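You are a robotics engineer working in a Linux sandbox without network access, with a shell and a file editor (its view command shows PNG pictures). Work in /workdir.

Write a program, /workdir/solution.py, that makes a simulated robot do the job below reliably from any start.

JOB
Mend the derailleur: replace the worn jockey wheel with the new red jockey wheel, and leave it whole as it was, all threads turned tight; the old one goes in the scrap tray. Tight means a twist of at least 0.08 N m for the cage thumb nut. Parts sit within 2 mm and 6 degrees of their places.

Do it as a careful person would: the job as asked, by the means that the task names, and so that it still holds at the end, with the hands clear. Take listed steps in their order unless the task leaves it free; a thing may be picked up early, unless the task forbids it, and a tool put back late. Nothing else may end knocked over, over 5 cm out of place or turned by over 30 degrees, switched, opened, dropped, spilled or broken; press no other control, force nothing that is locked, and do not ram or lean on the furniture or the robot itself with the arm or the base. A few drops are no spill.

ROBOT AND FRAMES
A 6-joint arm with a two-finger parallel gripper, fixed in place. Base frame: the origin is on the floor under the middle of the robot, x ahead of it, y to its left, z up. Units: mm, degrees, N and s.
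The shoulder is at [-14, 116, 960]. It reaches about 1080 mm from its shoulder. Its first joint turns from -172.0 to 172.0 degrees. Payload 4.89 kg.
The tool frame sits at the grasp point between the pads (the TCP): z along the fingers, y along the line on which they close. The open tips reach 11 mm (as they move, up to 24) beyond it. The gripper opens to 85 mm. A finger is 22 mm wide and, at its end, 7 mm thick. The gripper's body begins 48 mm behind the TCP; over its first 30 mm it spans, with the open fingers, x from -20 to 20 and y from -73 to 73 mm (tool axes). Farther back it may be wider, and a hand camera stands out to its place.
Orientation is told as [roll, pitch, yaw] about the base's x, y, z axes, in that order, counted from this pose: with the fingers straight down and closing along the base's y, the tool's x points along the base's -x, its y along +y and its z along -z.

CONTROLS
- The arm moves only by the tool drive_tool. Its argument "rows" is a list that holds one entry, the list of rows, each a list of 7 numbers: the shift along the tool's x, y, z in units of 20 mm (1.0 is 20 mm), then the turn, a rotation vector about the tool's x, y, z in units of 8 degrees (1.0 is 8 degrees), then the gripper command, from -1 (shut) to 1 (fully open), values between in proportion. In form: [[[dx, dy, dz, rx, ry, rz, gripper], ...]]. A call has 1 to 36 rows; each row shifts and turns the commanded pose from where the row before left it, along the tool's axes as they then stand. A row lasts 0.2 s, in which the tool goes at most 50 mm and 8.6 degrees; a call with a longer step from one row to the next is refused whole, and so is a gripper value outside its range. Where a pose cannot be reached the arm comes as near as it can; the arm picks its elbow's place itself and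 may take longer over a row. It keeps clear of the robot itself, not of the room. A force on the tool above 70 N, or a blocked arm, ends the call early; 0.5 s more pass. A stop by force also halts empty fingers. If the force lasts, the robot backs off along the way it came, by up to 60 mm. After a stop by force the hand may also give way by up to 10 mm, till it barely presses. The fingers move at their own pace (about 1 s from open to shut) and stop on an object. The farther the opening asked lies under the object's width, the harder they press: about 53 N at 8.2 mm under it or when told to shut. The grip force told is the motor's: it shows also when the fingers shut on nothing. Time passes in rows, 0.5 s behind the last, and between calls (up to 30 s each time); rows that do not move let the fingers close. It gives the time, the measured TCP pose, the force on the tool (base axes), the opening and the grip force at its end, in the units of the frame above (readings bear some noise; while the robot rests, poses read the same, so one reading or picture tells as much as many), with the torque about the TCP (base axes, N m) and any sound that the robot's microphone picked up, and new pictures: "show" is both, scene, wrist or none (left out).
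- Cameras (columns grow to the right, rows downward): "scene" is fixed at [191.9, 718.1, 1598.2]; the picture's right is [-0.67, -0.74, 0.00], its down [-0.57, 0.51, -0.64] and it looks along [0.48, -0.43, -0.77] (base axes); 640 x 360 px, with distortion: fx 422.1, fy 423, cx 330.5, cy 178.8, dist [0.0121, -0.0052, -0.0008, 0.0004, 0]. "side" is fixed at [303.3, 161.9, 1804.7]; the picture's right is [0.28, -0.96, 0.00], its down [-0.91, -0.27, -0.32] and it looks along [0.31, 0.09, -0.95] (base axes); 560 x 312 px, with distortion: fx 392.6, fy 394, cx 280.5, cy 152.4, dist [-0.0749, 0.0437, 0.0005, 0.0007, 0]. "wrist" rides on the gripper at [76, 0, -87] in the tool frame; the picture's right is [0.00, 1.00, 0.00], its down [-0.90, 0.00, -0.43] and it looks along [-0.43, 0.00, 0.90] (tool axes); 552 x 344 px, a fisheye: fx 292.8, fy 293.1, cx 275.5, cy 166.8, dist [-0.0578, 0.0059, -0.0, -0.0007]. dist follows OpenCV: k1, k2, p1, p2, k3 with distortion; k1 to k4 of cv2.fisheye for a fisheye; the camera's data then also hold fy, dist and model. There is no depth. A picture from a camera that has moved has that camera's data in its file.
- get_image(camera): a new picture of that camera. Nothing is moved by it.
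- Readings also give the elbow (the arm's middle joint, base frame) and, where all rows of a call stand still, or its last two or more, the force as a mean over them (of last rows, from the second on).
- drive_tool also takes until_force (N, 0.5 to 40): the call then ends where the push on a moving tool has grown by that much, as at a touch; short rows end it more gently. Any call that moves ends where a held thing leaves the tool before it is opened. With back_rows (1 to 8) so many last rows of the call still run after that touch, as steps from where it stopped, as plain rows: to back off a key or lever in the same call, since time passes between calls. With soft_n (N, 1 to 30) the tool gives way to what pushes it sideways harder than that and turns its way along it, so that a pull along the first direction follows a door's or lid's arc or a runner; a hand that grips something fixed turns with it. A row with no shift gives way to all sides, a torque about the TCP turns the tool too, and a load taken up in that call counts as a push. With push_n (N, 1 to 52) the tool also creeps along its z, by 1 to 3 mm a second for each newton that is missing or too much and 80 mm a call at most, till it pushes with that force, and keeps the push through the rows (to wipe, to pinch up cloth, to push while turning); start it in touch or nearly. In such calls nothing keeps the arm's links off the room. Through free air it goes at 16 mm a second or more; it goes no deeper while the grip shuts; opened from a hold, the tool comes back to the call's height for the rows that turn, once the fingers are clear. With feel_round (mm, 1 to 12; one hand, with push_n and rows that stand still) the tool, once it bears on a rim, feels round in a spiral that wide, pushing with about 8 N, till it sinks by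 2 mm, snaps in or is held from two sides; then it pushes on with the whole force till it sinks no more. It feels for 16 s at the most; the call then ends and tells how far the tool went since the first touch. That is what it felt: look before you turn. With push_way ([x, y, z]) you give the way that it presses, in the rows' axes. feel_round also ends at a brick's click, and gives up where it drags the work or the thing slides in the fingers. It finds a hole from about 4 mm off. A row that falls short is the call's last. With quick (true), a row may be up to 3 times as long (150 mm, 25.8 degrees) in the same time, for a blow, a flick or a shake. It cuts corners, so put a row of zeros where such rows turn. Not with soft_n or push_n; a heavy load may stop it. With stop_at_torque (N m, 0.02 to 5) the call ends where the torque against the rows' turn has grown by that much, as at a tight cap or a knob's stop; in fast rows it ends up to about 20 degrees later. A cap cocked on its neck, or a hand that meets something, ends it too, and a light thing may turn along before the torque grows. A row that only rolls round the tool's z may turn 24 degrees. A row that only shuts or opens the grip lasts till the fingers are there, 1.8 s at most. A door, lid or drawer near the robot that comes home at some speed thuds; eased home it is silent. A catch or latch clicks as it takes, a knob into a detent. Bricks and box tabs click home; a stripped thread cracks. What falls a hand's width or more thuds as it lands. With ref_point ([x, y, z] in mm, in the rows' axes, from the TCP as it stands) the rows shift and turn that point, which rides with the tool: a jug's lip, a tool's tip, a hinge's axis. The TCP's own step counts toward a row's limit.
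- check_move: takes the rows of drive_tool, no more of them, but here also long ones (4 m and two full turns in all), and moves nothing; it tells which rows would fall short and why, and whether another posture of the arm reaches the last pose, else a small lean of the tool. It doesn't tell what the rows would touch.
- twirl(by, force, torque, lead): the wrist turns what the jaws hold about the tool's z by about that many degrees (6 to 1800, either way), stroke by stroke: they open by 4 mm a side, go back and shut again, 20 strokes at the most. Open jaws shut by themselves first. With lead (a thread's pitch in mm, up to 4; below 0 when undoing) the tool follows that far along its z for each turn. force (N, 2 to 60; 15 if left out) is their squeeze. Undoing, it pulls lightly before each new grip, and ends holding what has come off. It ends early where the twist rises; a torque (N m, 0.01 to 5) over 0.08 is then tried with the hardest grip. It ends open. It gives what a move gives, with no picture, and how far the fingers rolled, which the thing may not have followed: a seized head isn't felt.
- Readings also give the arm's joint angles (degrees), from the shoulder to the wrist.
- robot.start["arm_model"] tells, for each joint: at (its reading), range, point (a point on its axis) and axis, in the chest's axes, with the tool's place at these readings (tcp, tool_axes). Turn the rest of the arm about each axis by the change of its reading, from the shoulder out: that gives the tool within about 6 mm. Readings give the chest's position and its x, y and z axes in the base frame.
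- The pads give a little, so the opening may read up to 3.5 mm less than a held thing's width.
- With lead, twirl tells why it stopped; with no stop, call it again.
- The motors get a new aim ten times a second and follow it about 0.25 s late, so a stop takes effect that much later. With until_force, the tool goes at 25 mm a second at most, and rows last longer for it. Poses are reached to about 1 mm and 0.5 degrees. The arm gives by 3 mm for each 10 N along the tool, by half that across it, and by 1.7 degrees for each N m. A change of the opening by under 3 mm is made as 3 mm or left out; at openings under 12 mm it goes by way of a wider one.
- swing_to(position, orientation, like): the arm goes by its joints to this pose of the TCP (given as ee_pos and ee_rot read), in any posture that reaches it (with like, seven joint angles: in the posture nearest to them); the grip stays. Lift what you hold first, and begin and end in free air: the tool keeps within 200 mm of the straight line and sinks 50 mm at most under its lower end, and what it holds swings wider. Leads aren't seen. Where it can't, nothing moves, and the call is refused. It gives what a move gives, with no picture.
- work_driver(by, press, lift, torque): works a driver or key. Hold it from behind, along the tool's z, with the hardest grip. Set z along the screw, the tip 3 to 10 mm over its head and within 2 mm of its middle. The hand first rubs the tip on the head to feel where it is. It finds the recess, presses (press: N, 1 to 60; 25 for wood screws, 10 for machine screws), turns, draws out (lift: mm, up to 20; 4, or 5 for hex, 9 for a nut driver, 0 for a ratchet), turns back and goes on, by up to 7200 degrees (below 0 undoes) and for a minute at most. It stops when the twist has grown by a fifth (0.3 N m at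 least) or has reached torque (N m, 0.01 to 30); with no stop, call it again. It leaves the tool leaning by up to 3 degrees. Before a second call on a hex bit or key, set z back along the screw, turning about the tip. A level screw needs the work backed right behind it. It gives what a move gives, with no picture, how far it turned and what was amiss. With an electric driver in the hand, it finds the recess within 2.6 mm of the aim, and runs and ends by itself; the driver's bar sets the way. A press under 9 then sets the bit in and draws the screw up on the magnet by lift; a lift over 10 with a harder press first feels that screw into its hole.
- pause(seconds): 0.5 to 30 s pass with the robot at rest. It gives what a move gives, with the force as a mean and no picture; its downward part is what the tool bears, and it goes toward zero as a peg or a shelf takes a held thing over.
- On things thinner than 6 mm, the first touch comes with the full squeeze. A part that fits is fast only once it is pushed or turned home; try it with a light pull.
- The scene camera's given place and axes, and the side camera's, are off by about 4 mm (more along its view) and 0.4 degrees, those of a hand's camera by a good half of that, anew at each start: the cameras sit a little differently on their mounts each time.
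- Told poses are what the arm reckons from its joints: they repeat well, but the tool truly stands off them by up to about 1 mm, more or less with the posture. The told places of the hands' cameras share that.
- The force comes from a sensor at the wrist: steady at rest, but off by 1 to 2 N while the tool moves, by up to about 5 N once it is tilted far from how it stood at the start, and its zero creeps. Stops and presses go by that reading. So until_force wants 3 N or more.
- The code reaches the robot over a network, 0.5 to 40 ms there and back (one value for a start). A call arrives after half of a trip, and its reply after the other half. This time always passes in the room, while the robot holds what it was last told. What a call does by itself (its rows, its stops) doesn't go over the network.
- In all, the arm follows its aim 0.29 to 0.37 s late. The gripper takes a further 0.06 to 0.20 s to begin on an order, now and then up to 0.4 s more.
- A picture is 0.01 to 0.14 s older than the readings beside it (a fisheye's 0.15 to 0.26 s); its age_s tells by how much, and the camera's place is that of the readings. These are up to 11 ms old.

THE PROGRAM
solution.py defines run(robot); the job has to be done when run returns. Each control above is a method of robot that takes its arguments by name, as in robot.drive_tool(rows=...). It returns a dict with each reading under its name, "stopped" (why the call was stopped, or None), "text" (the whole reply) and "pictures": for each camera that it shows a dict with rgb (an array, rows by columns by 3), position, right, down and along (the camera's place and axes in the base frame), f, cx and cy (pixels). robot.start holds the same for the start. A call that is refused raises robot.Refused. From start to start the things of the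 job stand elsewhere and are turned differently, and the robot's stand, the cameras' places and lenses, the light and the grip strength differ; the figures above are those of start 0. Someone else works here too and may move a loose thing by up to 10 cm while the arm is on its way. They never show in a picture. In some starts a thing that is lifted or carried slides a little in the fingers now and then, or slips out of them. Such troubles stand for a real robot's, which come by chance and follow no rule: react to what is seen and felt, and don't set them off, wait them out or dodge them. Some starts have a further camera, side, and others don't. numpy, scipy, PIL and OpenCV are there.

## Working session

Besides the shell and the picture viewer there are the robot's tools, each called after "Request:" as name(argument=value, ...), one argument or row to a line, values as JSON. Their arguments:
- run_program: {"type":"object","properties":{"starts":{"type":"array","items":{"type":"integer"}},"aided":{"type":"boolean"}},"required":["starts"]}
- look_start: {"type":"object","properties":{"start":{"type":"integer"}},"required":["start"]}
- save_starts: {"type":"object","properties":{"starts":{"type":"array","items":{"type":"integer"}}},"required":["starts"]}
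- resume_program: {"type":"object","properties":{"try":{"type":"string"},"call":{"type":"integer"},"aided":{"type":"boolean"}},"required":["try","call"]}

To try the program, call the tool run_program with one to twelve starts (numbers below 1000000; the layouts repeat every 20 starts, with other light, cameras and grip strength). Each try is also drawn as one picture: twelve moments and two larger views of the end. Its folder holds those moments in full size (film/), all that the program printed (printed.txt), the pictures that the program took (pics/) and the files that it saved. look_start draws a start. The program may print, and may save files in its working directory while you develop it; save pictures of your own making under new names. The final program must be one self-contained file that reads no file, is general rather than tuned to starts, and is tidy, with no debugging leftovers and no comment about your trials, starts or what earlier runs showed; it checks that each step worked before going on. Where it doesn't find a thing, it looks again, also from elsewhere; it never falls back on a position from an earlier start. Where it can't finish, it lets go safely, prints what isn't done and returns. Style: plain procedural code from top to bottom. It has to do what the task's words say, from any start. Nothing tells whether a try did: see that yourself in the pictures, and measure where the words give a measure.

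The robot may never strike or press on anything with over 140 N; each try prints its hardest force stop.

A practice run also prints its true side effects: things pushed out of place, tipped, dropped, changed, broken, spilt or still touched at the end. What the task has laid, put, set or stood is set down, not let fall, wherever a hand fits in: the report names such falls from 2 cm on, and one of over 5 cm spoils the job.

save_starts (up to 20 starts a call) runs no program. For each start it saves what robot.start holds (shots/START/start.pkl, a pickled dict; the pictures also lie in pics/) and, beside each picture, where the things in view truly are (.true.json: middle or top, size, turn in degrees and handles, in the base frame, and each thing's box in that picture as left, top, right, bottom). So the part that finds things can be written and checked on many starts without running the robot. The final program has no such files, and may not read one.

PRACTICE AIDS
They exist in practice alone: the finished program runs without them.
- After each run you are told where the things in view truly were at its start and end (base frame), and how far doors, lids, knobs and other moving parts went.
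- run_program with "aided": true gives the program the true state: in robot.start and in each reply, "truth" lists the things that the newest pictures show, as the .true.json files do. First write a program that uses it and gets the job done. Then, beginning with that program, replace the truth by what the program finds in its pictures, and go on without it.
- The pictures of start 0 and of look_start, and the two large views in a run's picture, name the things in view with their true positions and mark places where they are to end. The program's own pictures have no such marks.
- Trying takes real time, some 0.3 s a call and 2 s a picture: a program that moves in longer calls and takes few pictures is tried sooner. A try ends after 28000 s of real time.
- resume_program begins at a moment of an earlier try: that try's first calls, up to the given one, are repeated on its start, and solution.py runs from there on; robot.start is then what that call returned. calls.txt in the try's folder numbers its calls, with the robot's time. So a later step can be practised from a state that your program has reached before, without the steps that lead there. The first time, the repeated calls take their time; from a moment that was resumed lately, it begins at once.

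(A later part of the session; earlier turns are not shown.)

View /workdir/v/scene_0.png

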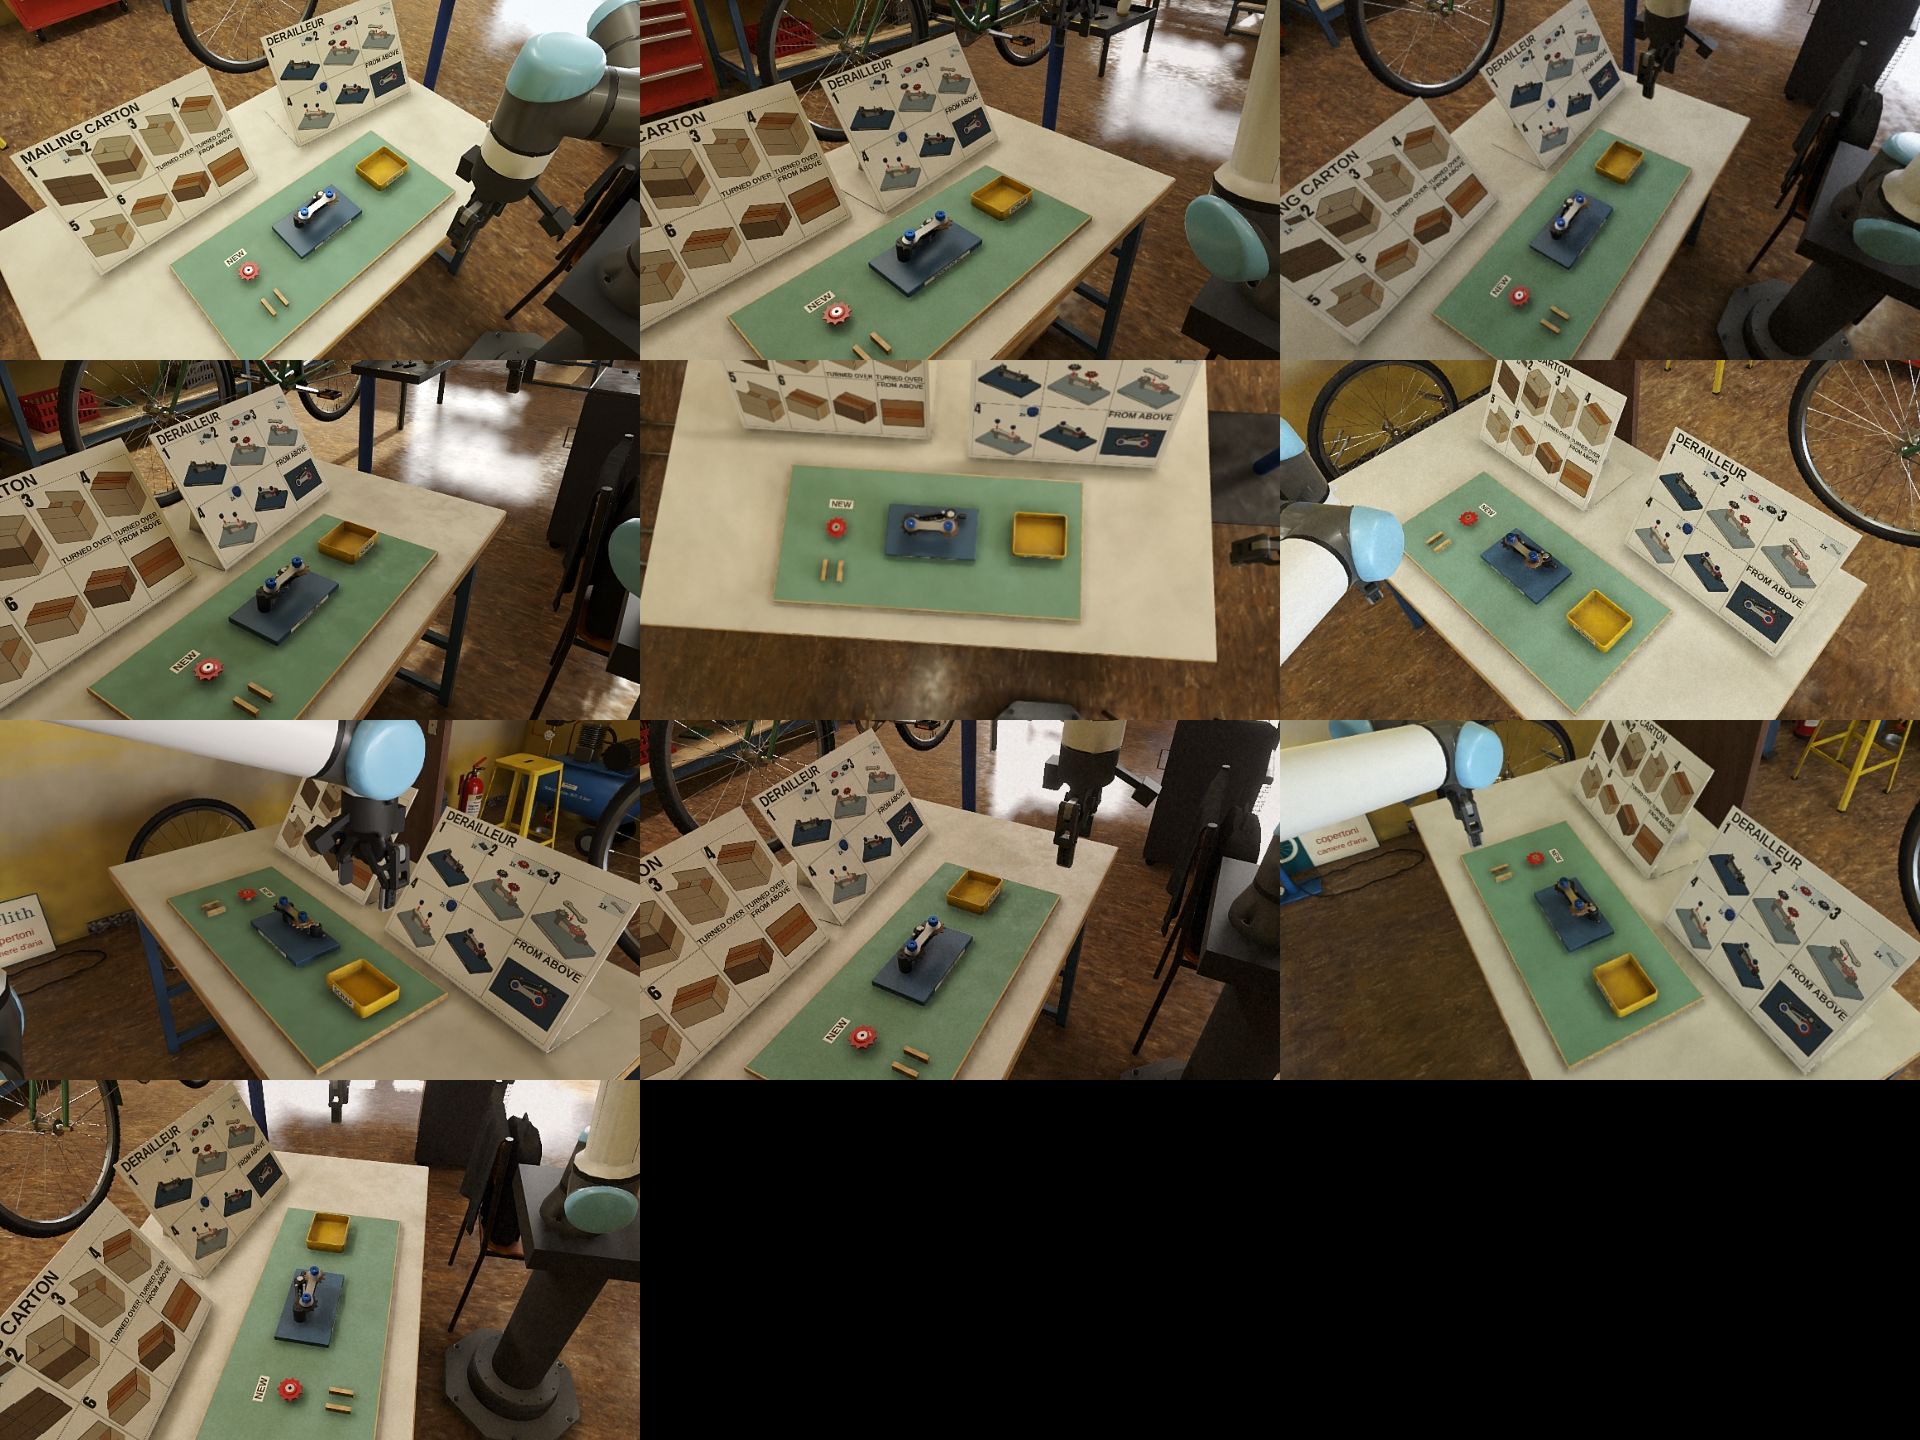

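View /workdir/v/scene_1.png

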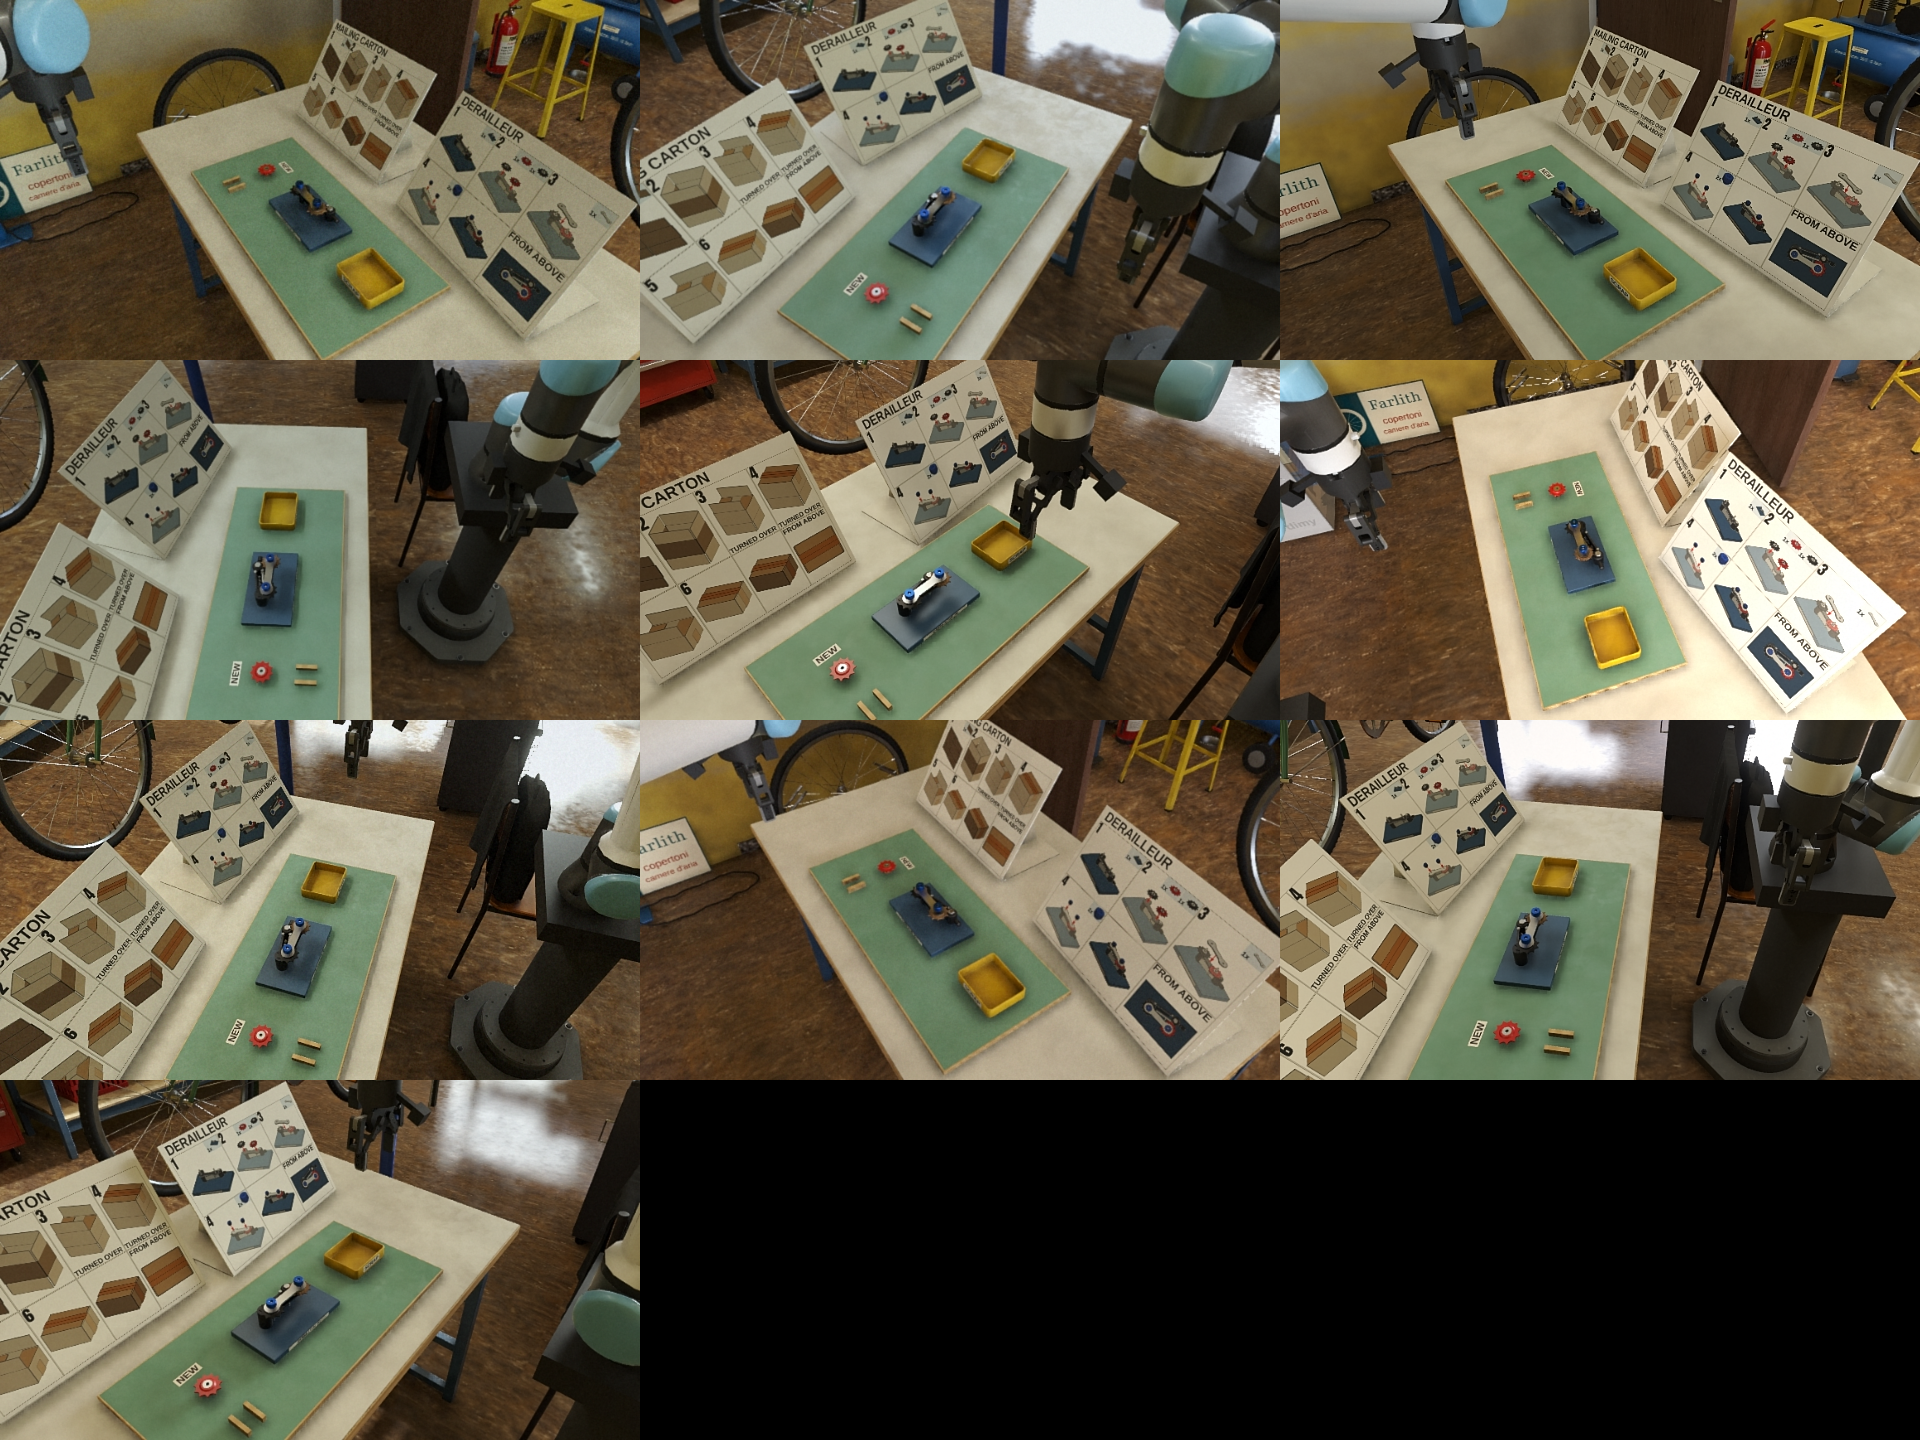

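```bash
cd /workdir && cat > base.py <<'E'
import numpy as np, cv2, pickle
from scipy.spatial.transform import Rotation as Rot
R0=np.diag([-1.,1.,-1.])
def rot_of(rpy): return Rot.from_euler('xyz',rpy,degrees=True).as_matrix()@R0
S={'last':None,'grip':1.0,'n':0}
def note(r,tag=''):
    S['last']=r
    print(tag,'t',r.get('clock'),'p',r.get('ee_pos'),'r',r.get('ee_rot'),'F',r.get('wrist_force'),'T',r.get('ft_torque'),'gap',r.get('finger_gap'),'gf',r.get('grasp_force'),'stop',r.get('stopped'))
    return r
def pose():
    r=S['last']; return np.array(r['ee_pos'],float),rot_of(r['ee_rot'])
def rows_to(p0,Ra,p1,Rb,grip,step=40,turn=8):
    rv=Rot.from_matrix(Ra.T@Rb).as_rotvec(degrees=True)
    n=int(max(1,np.ceil(np.linalg.norm(p1-p0)/step),np.ceil(np.linalg.norm(rv)/turn)))
    rows=[];R=Ra.copy()
    for i in range(n):
        rows.append([*(R.T@(p1-p0)/n/20),*(rv/n/8),grip]); R=R@Rot.from_rotvec(rv/n,degrees=True).as_matrix()
    return [[float(x) for x in r] for r in rows]
def gcmd(mm): return float(np.clip(mm/42.5-1,-1,1))
def move(robot,p,rpy=None,grip=None,step=40,turn=8,tag='move',hold=0,**kw):
    if grip is not None: S['grip']=gcmd(grip)
    p0,Ra=pose()
    Rb=Ra if rpy is None else rot_of(rpy)
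    rows=rows_to(p0,Ra,np.array(p,float),Rb,S['grip'],step,turn)+[[0,0,0,0,0,0,S['grip']]]*hold
    for i in range(0,len(rows),36):
        r=note(robot.drive_tool(rows=[rows[i:i+36]],**kw),tag)
    return r
def snap(robot,name,cam='wrist'):
    r=robot.get_image(camera=cam)
    p=dict(r['pictures'][cam]); p['ee_pos']=S['last']['ee_pos']; p['ee_rot']=S['last']['ee_rot']; p['gap']=S['last']['finger_gap']; p['truth']=r.get('truth')
    pickle.dump(p,open(f'snap_{name}.pkl','wb'))
    return p
def cam_pose(target,dist,rpy):
    R=rot_of(rpy); al=R@np.array([-0.43,0,0.903]); c=np.array(target)-al*dist
    return c-R@np.array([76,0,-87.])
E
cat base.py > solution.py; cat >> solution.py <<'E'
def run(robot):
    note(robot.start)
    print(robot.start.get('truth'))
    c=np.array([630,350,815.])
    move(robot,[600,350,1000],[0,0,0]); snap(robot,'a0')
    r=robot.get_image(camera='wrist'); print(r.keys(), r['text'])
    move(robot,[630,350,900],[0,0,0]); snap(robot,'a1')
    move(robot,[630,313,860],[0,0,0]); snap(robot,'a2')
    move(robot,[630,387,860],[0,0,0]); snap(robot,'a3')
    move(robot,[690,350,880],[0,25,0]); snap(robot,'a4')
    move(robot,[620,350,850],[0,-35,0]); snap(robot,'a5')
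    move(robot,[630,350,880],[0,0,90]); snap(robot,'a6')
    move(robot,[630,290,850],[30,0,90]); snap(robot,'a7')
    move(robot,[630,350,880],[0,0,0])
    move(robot,[630,350,880],[0,0,-90]); snap(robot,'a8')
    move(robot,[630,350,900],[0,0,0])
    move(robot,[625,550,900],[0,0,0])
    move(robot,[625,550,810],[0,0,0]); snap(robot,'a9')
    move(robot,[610,550,800],[0,-35,0]); snap(robot,'a10')
    move(robot,[540,550,810],[0,0,0]); snap(robot,'a11')
    move(robot,[540,550,950],[0,0,0])
    move(robot,[635,125,950],[0,0,0])
    move(robot,[635,125,850],[0,0,0]); snap(robot,'a12')
    move(robot,[700,60,950],[0,-40,0]); snap(robot,'a13')
E
```

```text
(no output)
```

Request:
run_program(
  starts=[0],
  aided=true,
)

```text
start 0: the program ran to its end; ended at 40 s after 34 calls; force stops 0; side effects: none; picture: runs/002_start0/film.png
truly, at the start (base frame, mm): black jockey wheel middle [630.0, 387.0, 810.0], turned -90.0 degrees; red jockey wheel middle [625.0, 550.0, 768.0], turned -90.0 degrees; cage plate middle [630.0, 350.0, 815.0], turned -90.0 degrees; cage thumb nut middle [630.0, 387.0, 824.0], turned -90.0 degrees; cage thumb nut middle [630.0, 313.0, 824.0], turned -90.0 degrees; worn jockey wheel middle [630.0, 313.0, 810.0], turned -90.0 degrees; scrap top [635.0, 125.0, 756.0], turned -90.0 degrees; derailleur board middle [615.0, 350.0, 754.0], turned -90.0 degrees
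truly, at the end (base frame, mm): black jockey wheel middle [630.0, 387.0, 810.0], turned -90.0 degrees; red jockey wheel middle [625.0, 550.0, 768.0], turned -90.0 degrees; cage plate middle [630.0, 350.0, 815.0], turned -90.0 degrees; cage thumb nut middle [630.0, 387.0, 824.0], turned -90.0 degrees; cage thumb nut middle [630.0, 313.0, 824.0], turned -90.0 degrees; worn jockey wheel middle [630.0, 313.0, 810.0], turned -90.0 degrees; scrap top [635.0, 125.0, 756.0], turned -90.0 degrees; scrap tray middle [635.0, 125.0, 766.0], turned -90.0 degrees; derailleur leaflet middle [926.0, 4.0, 873.0], turned -96.0 degrees; derailleur in its jig middle [630.0, 350.0, 790.0], turned -90.0 degrees; derailleur board middle [615.0, 350.0, 754.0], turned -90.0 degrees
50.0, 754.0], 'size': [640.0, 300.0, 28.0], 'yaw': -90.0, 'tilt': 0, 'foot_top_z': [740.0, 767.0]}]
move t 2.3 p [599.9, 349.8, 1000.2] r [0.0, 0.2, 0.1] F [-0.1, 0.0, -0.4] T [-0.01, -0.03, -0.01] gap 85.1 gf 0.0 stop None
dict_keys(['stopped', 'text', 'taken', 'truth', 'pictures']) taken
move t 3.6 p [629.8, 350.3, 900.1] r [0.0, 0.1, 0.1] F [0.0, 0.0, -0.2] T [-0.01, -0.01, 0.0] gap 85.1 gf 0.1 stop None
move t 4.7 p [630.6, 312.6, 860.0] r [0.1, 0.0, 0.1] F [0.1, 0.3, 0.2] T [-0.04, 0.01, 0.01] gap 85.1 gf 0.0 stop None
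move t 5.9 p [630.1, 387.2, 860.7] r [-0.4, -0.4, -0.4] F [-0.2, -0.1, -0.3] T [0.01, -0.06, -0.02] gap 85.1 gf 0.0 stop None
move t 7.4 p [689.9, 350.0, 879.1] r [0.5, 24.9, 0.2] F [-1.1, -0.7, -1.0] T [0.13, -0.08, -0.08] gap 85.1 gf 0.0 stop None
move t 9.7 p [620.0, 350.2, 850.6] r [-0.3, -34.9, 0.6] F [1.1, 0.6, 0.6] T [-0.11, 0.15, -0.05] gap 85.1 gf 0.1 stop None
move t 12.8 p [630.4, 350.0, 879.6] r [0.0, -0.3, 89.8] F [0.2, 0.0, -0.3] T [-0.01, 0.01, 0.0] gap 85.1 gf 0.0 stop None
move t 14.3 p [629.3, 289.3, 850.3] r [29.9, 0.1, 89.9] F [-0.6, -1.0, -1.0] T [0.17, 0.03, -0.11] gap 85.1 gf 0.1 stop None
move t 17.4 p [630.2, 350.4, 880.3] r [0.0, -0.1, 0.0] F [0.1, -0.1, 0.1] T [0.02, -0.02, -0.01] gap 85.1 gf 0.2 stop None
move t 20.6 p [630.1, 350.4, 880.2] r [-0.2, 0.0, -89.9] F [-0.1, -0.4, -0.3] T [0.05, -0.03, -0.01] gap 85.1 gf 0.0 stop None
move t 23.7 p [630.4, 350.9, 899.6] r [0.0, -0.1, 0.1] F [0.2, 0.0, -0.2] T [0.0, 0.01, -0.03] gap 85.1 gf 0.0 stop None
move t 26.3 p [626.1, 549.4, 899.4] r [0.0, 0.3, 0.0] F [-0.2, -0.2, -0.5] T [0.03, -0.03, -0.01] gap 85.1 gf 0.1 stop None
move t 28.5 p [624.0, 549.9, 810.2] r [-0.1, -0.2, 0.0] F [0.4, 0.0, 0.1] T [0.01, 0.05, 0.01] gap 85.1 gf 0.1 stop None
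move t 30.2 p [610.3, 549.9, 800.2] r [0.2, -34.7, 0.0] F [1.2, 0.4, 1.0] T [-0.08, 0.21, 0.0] gap 85.1 gf 0.1 stop None
move t 31.9 p [540.5, 550.0, 809.6] r [-0.4, -0.3, -0.1] F [0.2, -0.1, 0.2] T [0.01, 0.0, -0.01] gap 85.1 gf 0.1 stop None
move t 33.5 p [540.1, 550.1, 950.4] r [0.2, -0.1, -0.1] F [0.2, 0.1, -0.3] T [-0.01, 0.01, -0.02] gap 85.1 gf 0.0 stop None
move t 36.3 p [635.3, 124.8, 949.5] r [0.2, 0.3, 0.0] F [-0.1, 0.2, -0.2] T [-0.04, -0.01, -0.01] gap 85.1 gf 0.0 stop None
move t 37.6 p [635.7, 124.9, 850.3] r [-0.3, 0.0, 0.0] F [-0.2, 0.0, 0.1] T [0.0, -0.04, 0.0] gap 85.1 gf 0.0 stop None
move t 39.5 p [699.0, 59.7, 949.5] r [0.2, -40.1, 0.0] F [0.9, 0.3, 0.2] T [-0.08, 0.09, -0.02] gap 85.1 gf 0.0 stop None
```

```bash
cd /workdir && ls runs/002_start0 runs/002_start0/pics; head -c 600 runs/002_start0/calls.txt; cat > mont.py <<'E'
import sys,pickle,numpy as np,cv2
from PIL import Image
def load(f):
    if f.endswith('.pkl'): return pickle.load(open(f,'rb'))['rgb']
    return np.array(Image.open(f).convert('RGB'))
out,cols,sc=sys.argv[1],int(sys.argv[2]),float(sys.argv[3])
ims=[load(f) for f in sys.argv[4:]]
ims=[cv2.resize(i,None,fx=sc,fy=sc,interpolation=cv2.INTER_CUBIC) for i in ims]
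h=max(i.shape[0] for i in ims);w=max(i.shape[1] for i in ims)
rows=-(-len(ims)//cols)
W=np.zeros((rows*h,cols*w,3),np.uint8)
for k,i in enumerate(ims): W[(k//cols)*h:(k//cols)*h+i.shape[0],(k%cols)*w:(k%cols)*w+i.shape[1]]=i
Image.fromarray(W).save(out)
E
D=runs/002_start0; python3 mont.py v/m1.png 2 1.7 $D/snap_a{0,1,2,3}.pkl;  python3 mont.py v/m2.png 2 1.7 $D/snap_a{4,5,6,7}.pkl; python3 mont.py v/m3.png 2 1.7 $D/snap_a{8,9,10,11,12,13}.pkl
```

```text
runs/002_start0:
calls.txt
film
film.png
pics
printed.txt
snap_a0.pkl
snap_a1.pkl
snap_a10.pkl
snap_a11.pkl
snap_a12.pkl
snap_a13.pkl
snap_a2.pkl
snap_a3.pkl
snap_a4.pkl
snap_a5.pkl
snap_a6.pkl
snap_a7.pkl
snap_a8.pkl
snap_a9.pkl
solution.py

runs/002_start0/pics:
000_scene.json
000_scene.png
000_side.json
000_side.png
000_wrist.json
000_wrist.png
002_wrist.json
002_wrist.png
003_wrist.json
003_wrist.png
005_wrist.json
005_wrist.png
007_wrist.json
007_wrist.png
010_wrist.json
010_wrist.png
012_wrist.json
012_wrist.png
014_wrist.json
014_wrist.png
017_wrist.json
017_wrist.png
019_wrist.json
019_wrist.png
023_wrist.json
023_wrist.png
028_wrist.json
028_wrist.png
030_wrist.json
030_wrist.png
033_wrist.json
033_wrist.png
038_wrist.json
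038_wrist.png
040_wrist.json
040_wrist.png
1 2.3 s drive_tool
2 2.3 s get_image
3 2.4 s get_image
4 3.6 s drive_tool
5 3.6 s get_image
6 4.7 s drive_tool
7 4.8 s get_image
8 5.9 s drive_tool
9 5.9 s get_image
10 7.4 s drive_tool
11 7.4 s get_image
12 9.7 s drive_tool
13 9.7 s get_image
14 12.8 s drive_tool
15 12.8 s get_image
16 14.3 s drive_tool
17 14.3 s get_image
18 17.4 s drive_tool
19 20.6 s drive_tool
20 20.6 s get_image
21 23.7 s drive_tool
22 26.3 s drive_tool
23 28.5 s drive_tool
24 28.5 s get_image
25 30.2 s drive_tool
26 30.2 s get_image
27 31.9 s drive_tool
28 32.0 s get_image
29 33.5 s drive_tool
30 36.3 s drive_tool
31 37
```

View /workdir/v/m1.png

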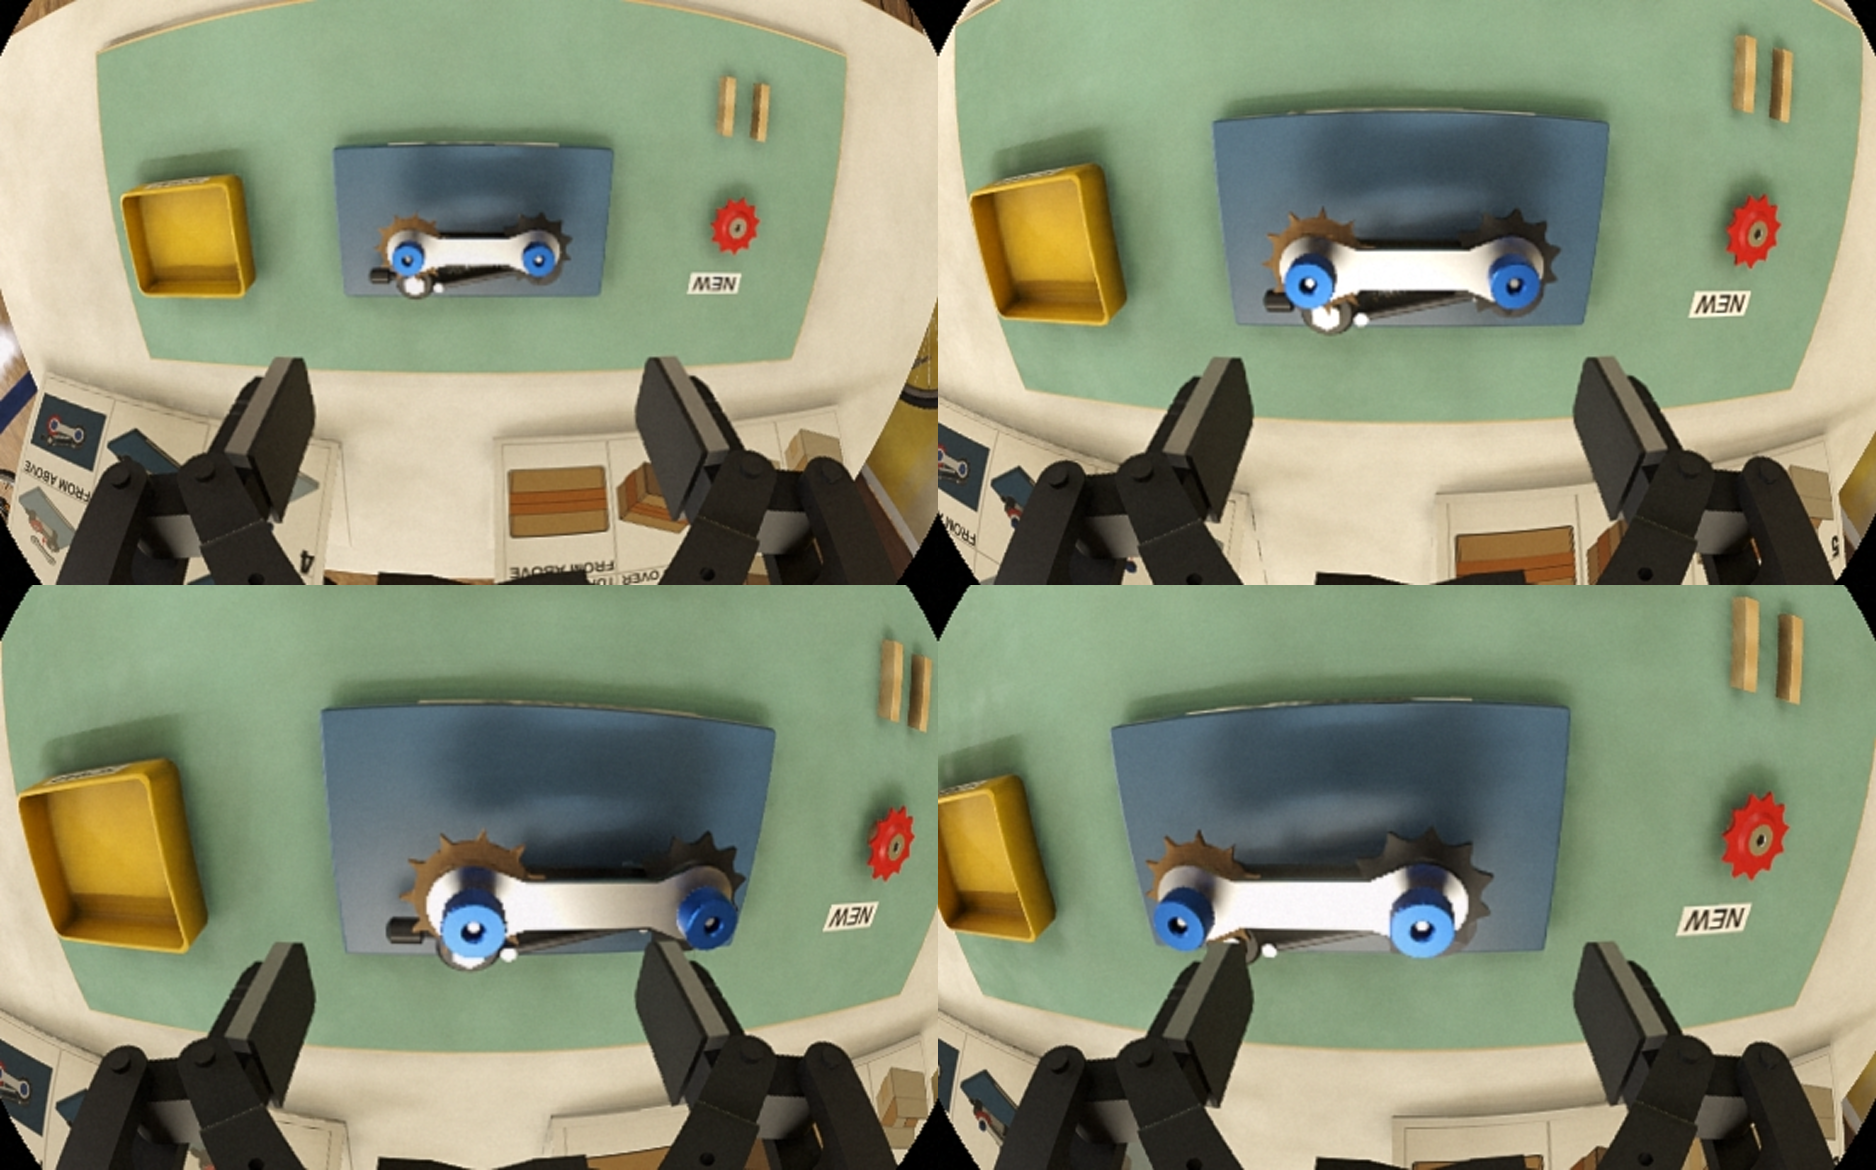

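View /workdir/v/m2.png

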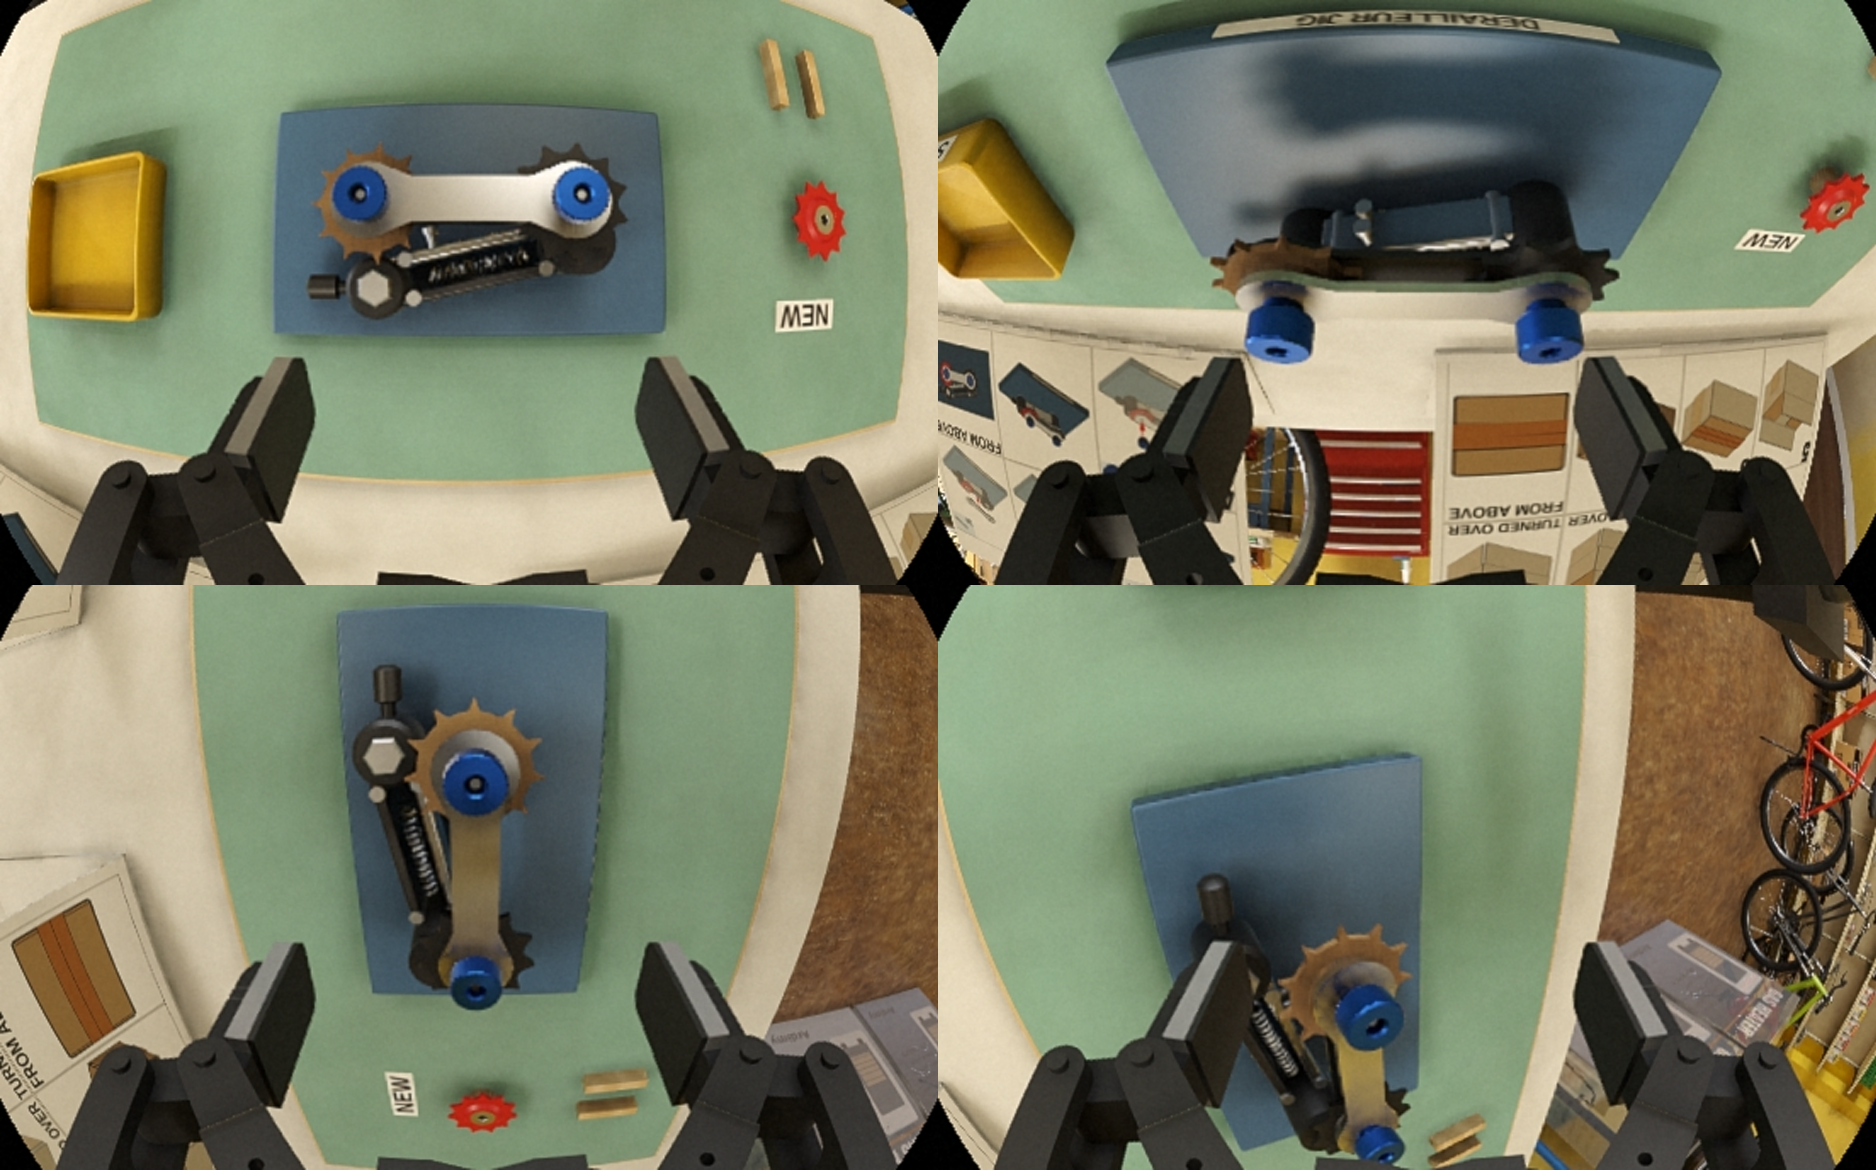

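View /workdir/v/m3.png

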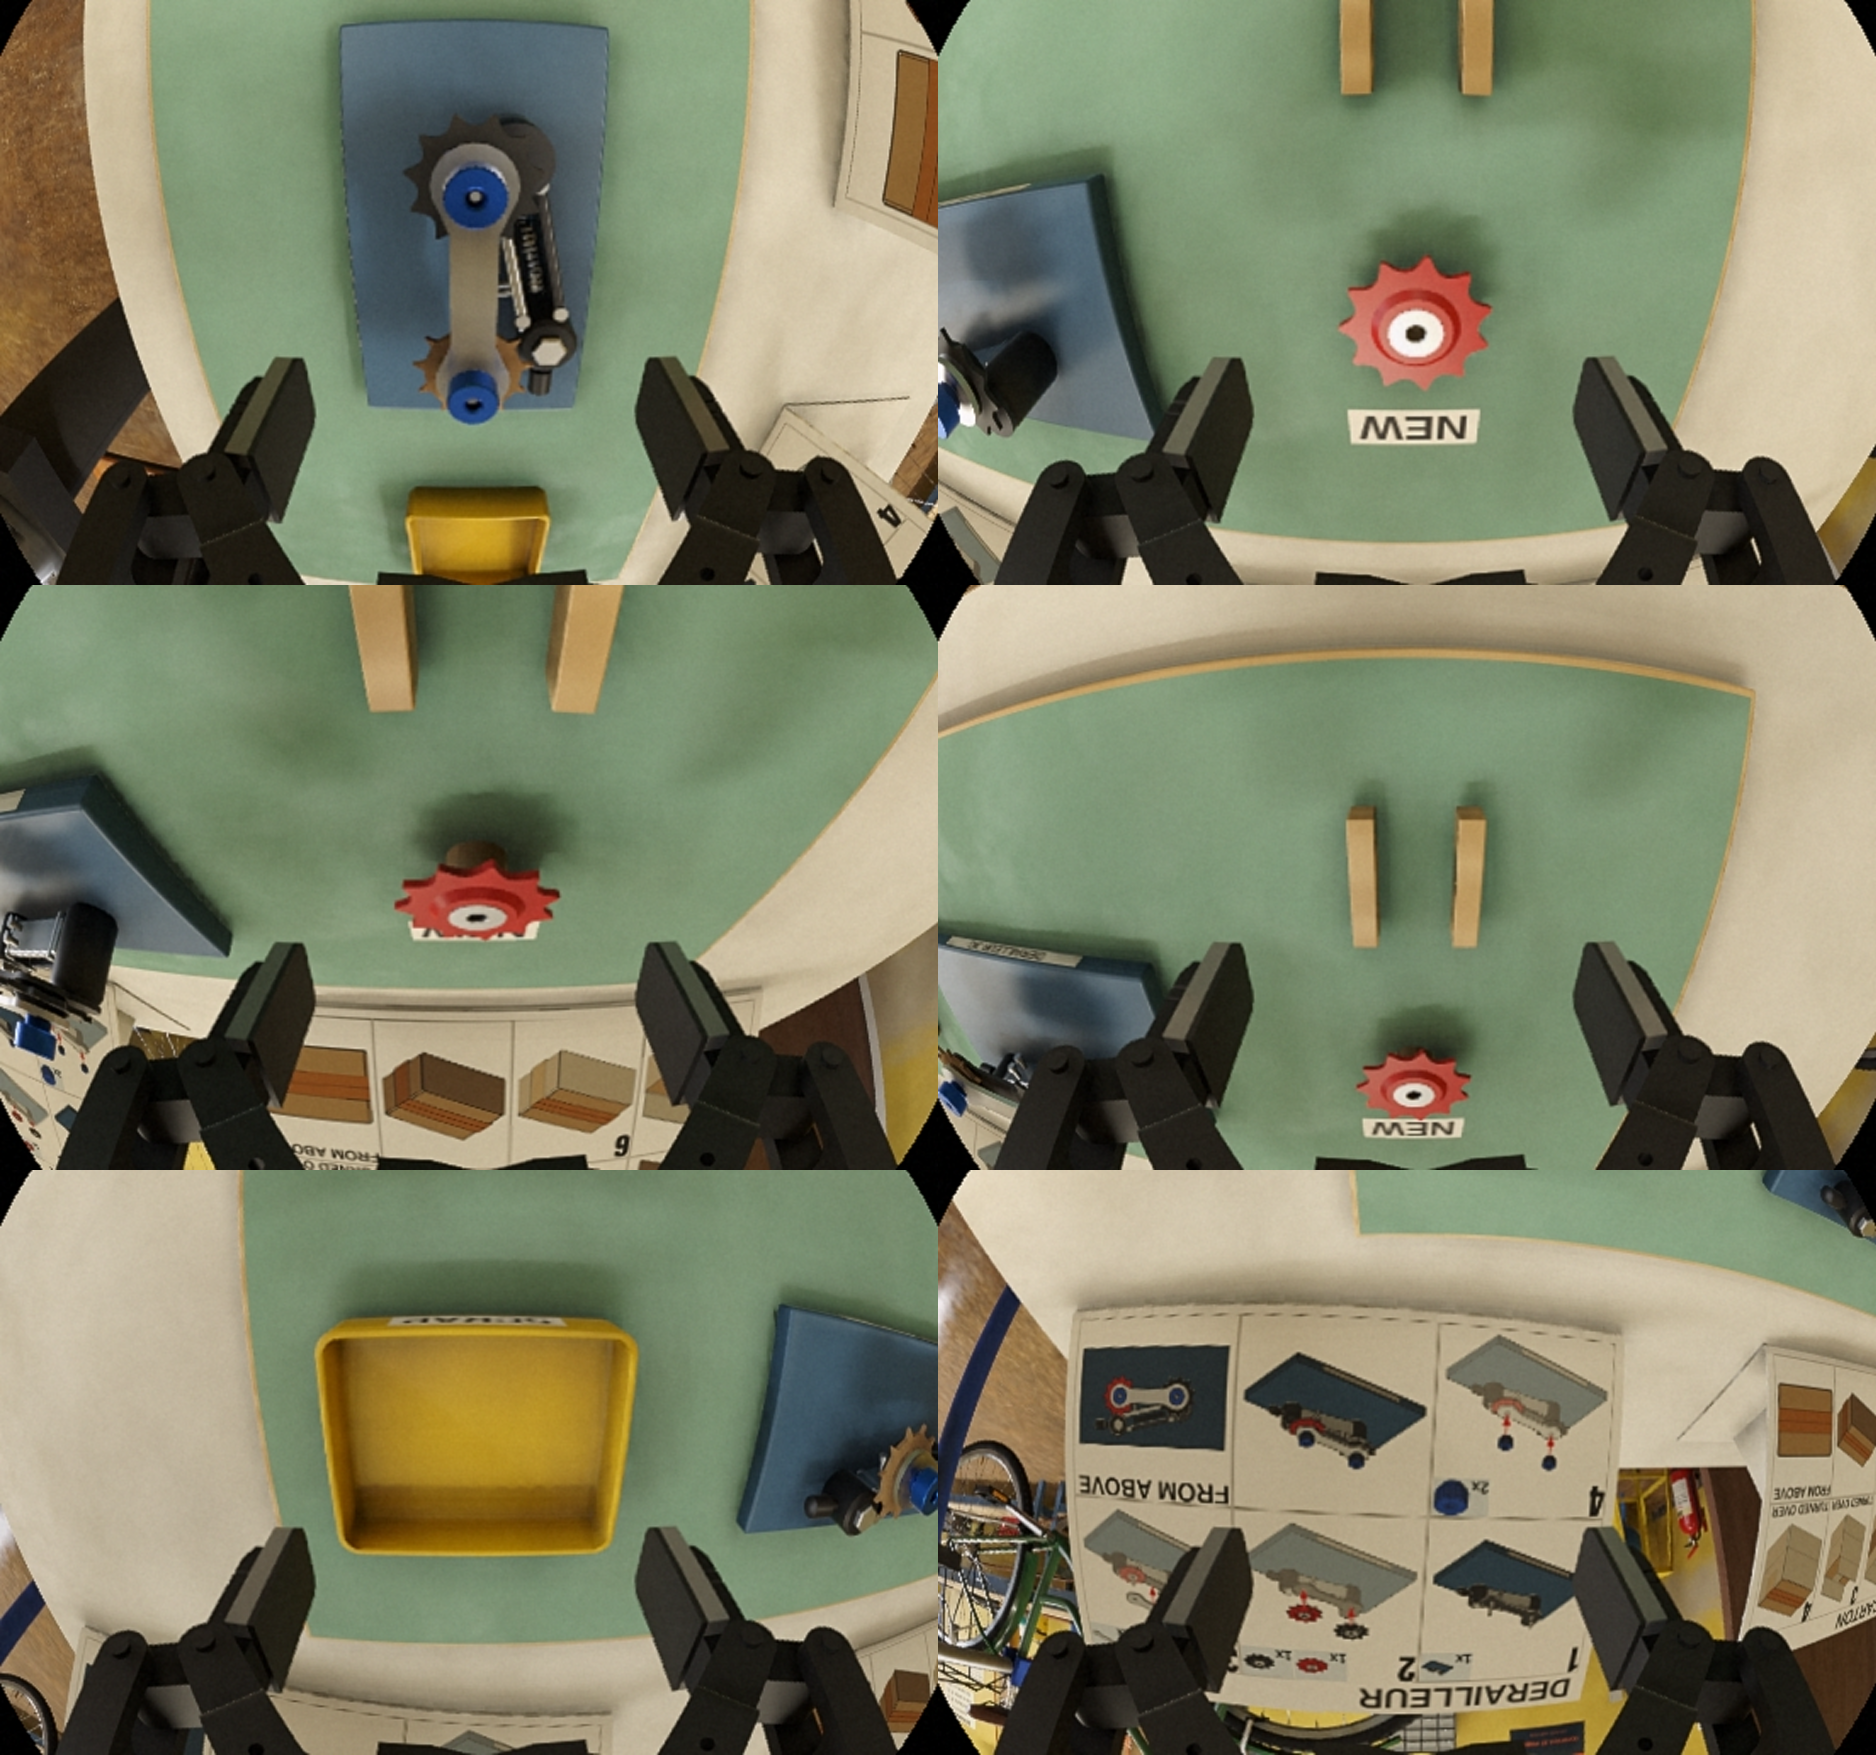

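```bash
cd /workdir && cat > vis.py <<'E'
import numpy as np, cv2, pickle
from PIL import Image
def project(p,P):
    P=np.asarray(P,float); d=P-np.asarray(p['position'])
    x,y,z=d@np.asarray(p['right']),d@np.asarray(p['down']),d@np.asarray(p['along'])
    k=p.get('dist'); fy=p.get('fy',p['f'])
    if p.get('model')=='fisheye':
        r=np.hypot(x,y)+1e-9; t=np.arctan2(r,z); t2=t*t
        s=t*(1+t2*(k[0]+t2*(k[1]+t2*(k[2]+t2*k[3]))))/r; a,b=x*s,y*s
    else:
        a,b=x/z,y/z
        if k is not None:
            r2=a*a+b*b; s=1+r2*(k[0]+r2*(k[1]+r2*k[4]))
            a,b=a*s+2*k[2]*a*b+k[3]*(r2+2*a*a), b*s+k[2]*(r2+2*b*b)+2*k[3]*a*b
    return np.stack([p['cx']+p['f']*a,p['cy']+fy*b],-1)
def ortho(p,c,half,res,ux=(1,0,0),uy=(0,1,0)):
    if np.isscalar(half): half=(half,half)
    a=np.arange(-half[0],half[0]+1e-6,res); b=np.arange(-half[1],half[1]+1e-6,res)
    A,B=np.meshgrid(a,b,indexing='ij')
    P=np.asarray(c,float)+A[...,None]*np.array(ux)+B[...,None]*np.array(uy)
    uv=project(p,P).astype(np.float32)
    return cv2.remap(p['rgb'],uv[...,0],uv[...,1],cv2.INTER_CUBIC)
def grid(im,res,step=10):
    im=im.copy(); h,w=im.shape[:2]; ov=im.copy()
    for k in range(-40,41):
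        y=int(round((h-1)/2+k*step/res)); x=int(round((w-1)/2+k*step/res))
        col=(255,0,255) if k==0 else (255,255,0)
        cv2.line(ov,(0,y),(w,y),col,1); cv2.line(ov,(x,0),(x,h),col,1)
    return cv2.addWeighted(im,.6,ov,.4,0)
def save(ims,out,cols):
    h=max(i.shape[0] for i in ims);w=max(i.shape[1] for i in ims)
    rows=-(-len(ims)//cols)
    W=np.zeros((rows*h,cols*w,3),np.uint8)
    for k,i in enumerate(ims):
        if i.ndim==2: i=np.dstack([i]*3)
        W[(k//cols)*h:(k//cols)*h+i.shape[0],(k%cols)*w:(k%cols)*w+i.shape[1]]=i
    Image.fromarray(W).save(out)
def L(run,n): return pickle.load(open(f'runs/{run}/snap_{n}.pkl','rb'))
E
python3 - <<'E'
from vis import *
R='002_start0'
r=0.15
ims=[grid(ortho(L(R,'a4'),[630,350,817],(35,65),r),r),
grid(ortho(L(R,'a4'),[630,350,831],(35,65),r),r),
grid(ortho(L(R,'a9'),[625,550,769],(35,65),r),r),
grid(ortho(L(R,'a11'),[535,550,767],(35,65),r),r),
grid(ortho(L(R,'a5'),[630,350,815],(35,65),r,ux=(0,0,-1)),r),
grid(ortho(L(R,'a10'),[625,550,765],(35,65),r,ux=(0,0,-1)),r),
]
save(ims,'v/o1.png',2)
E
```

```text
(no output)
```

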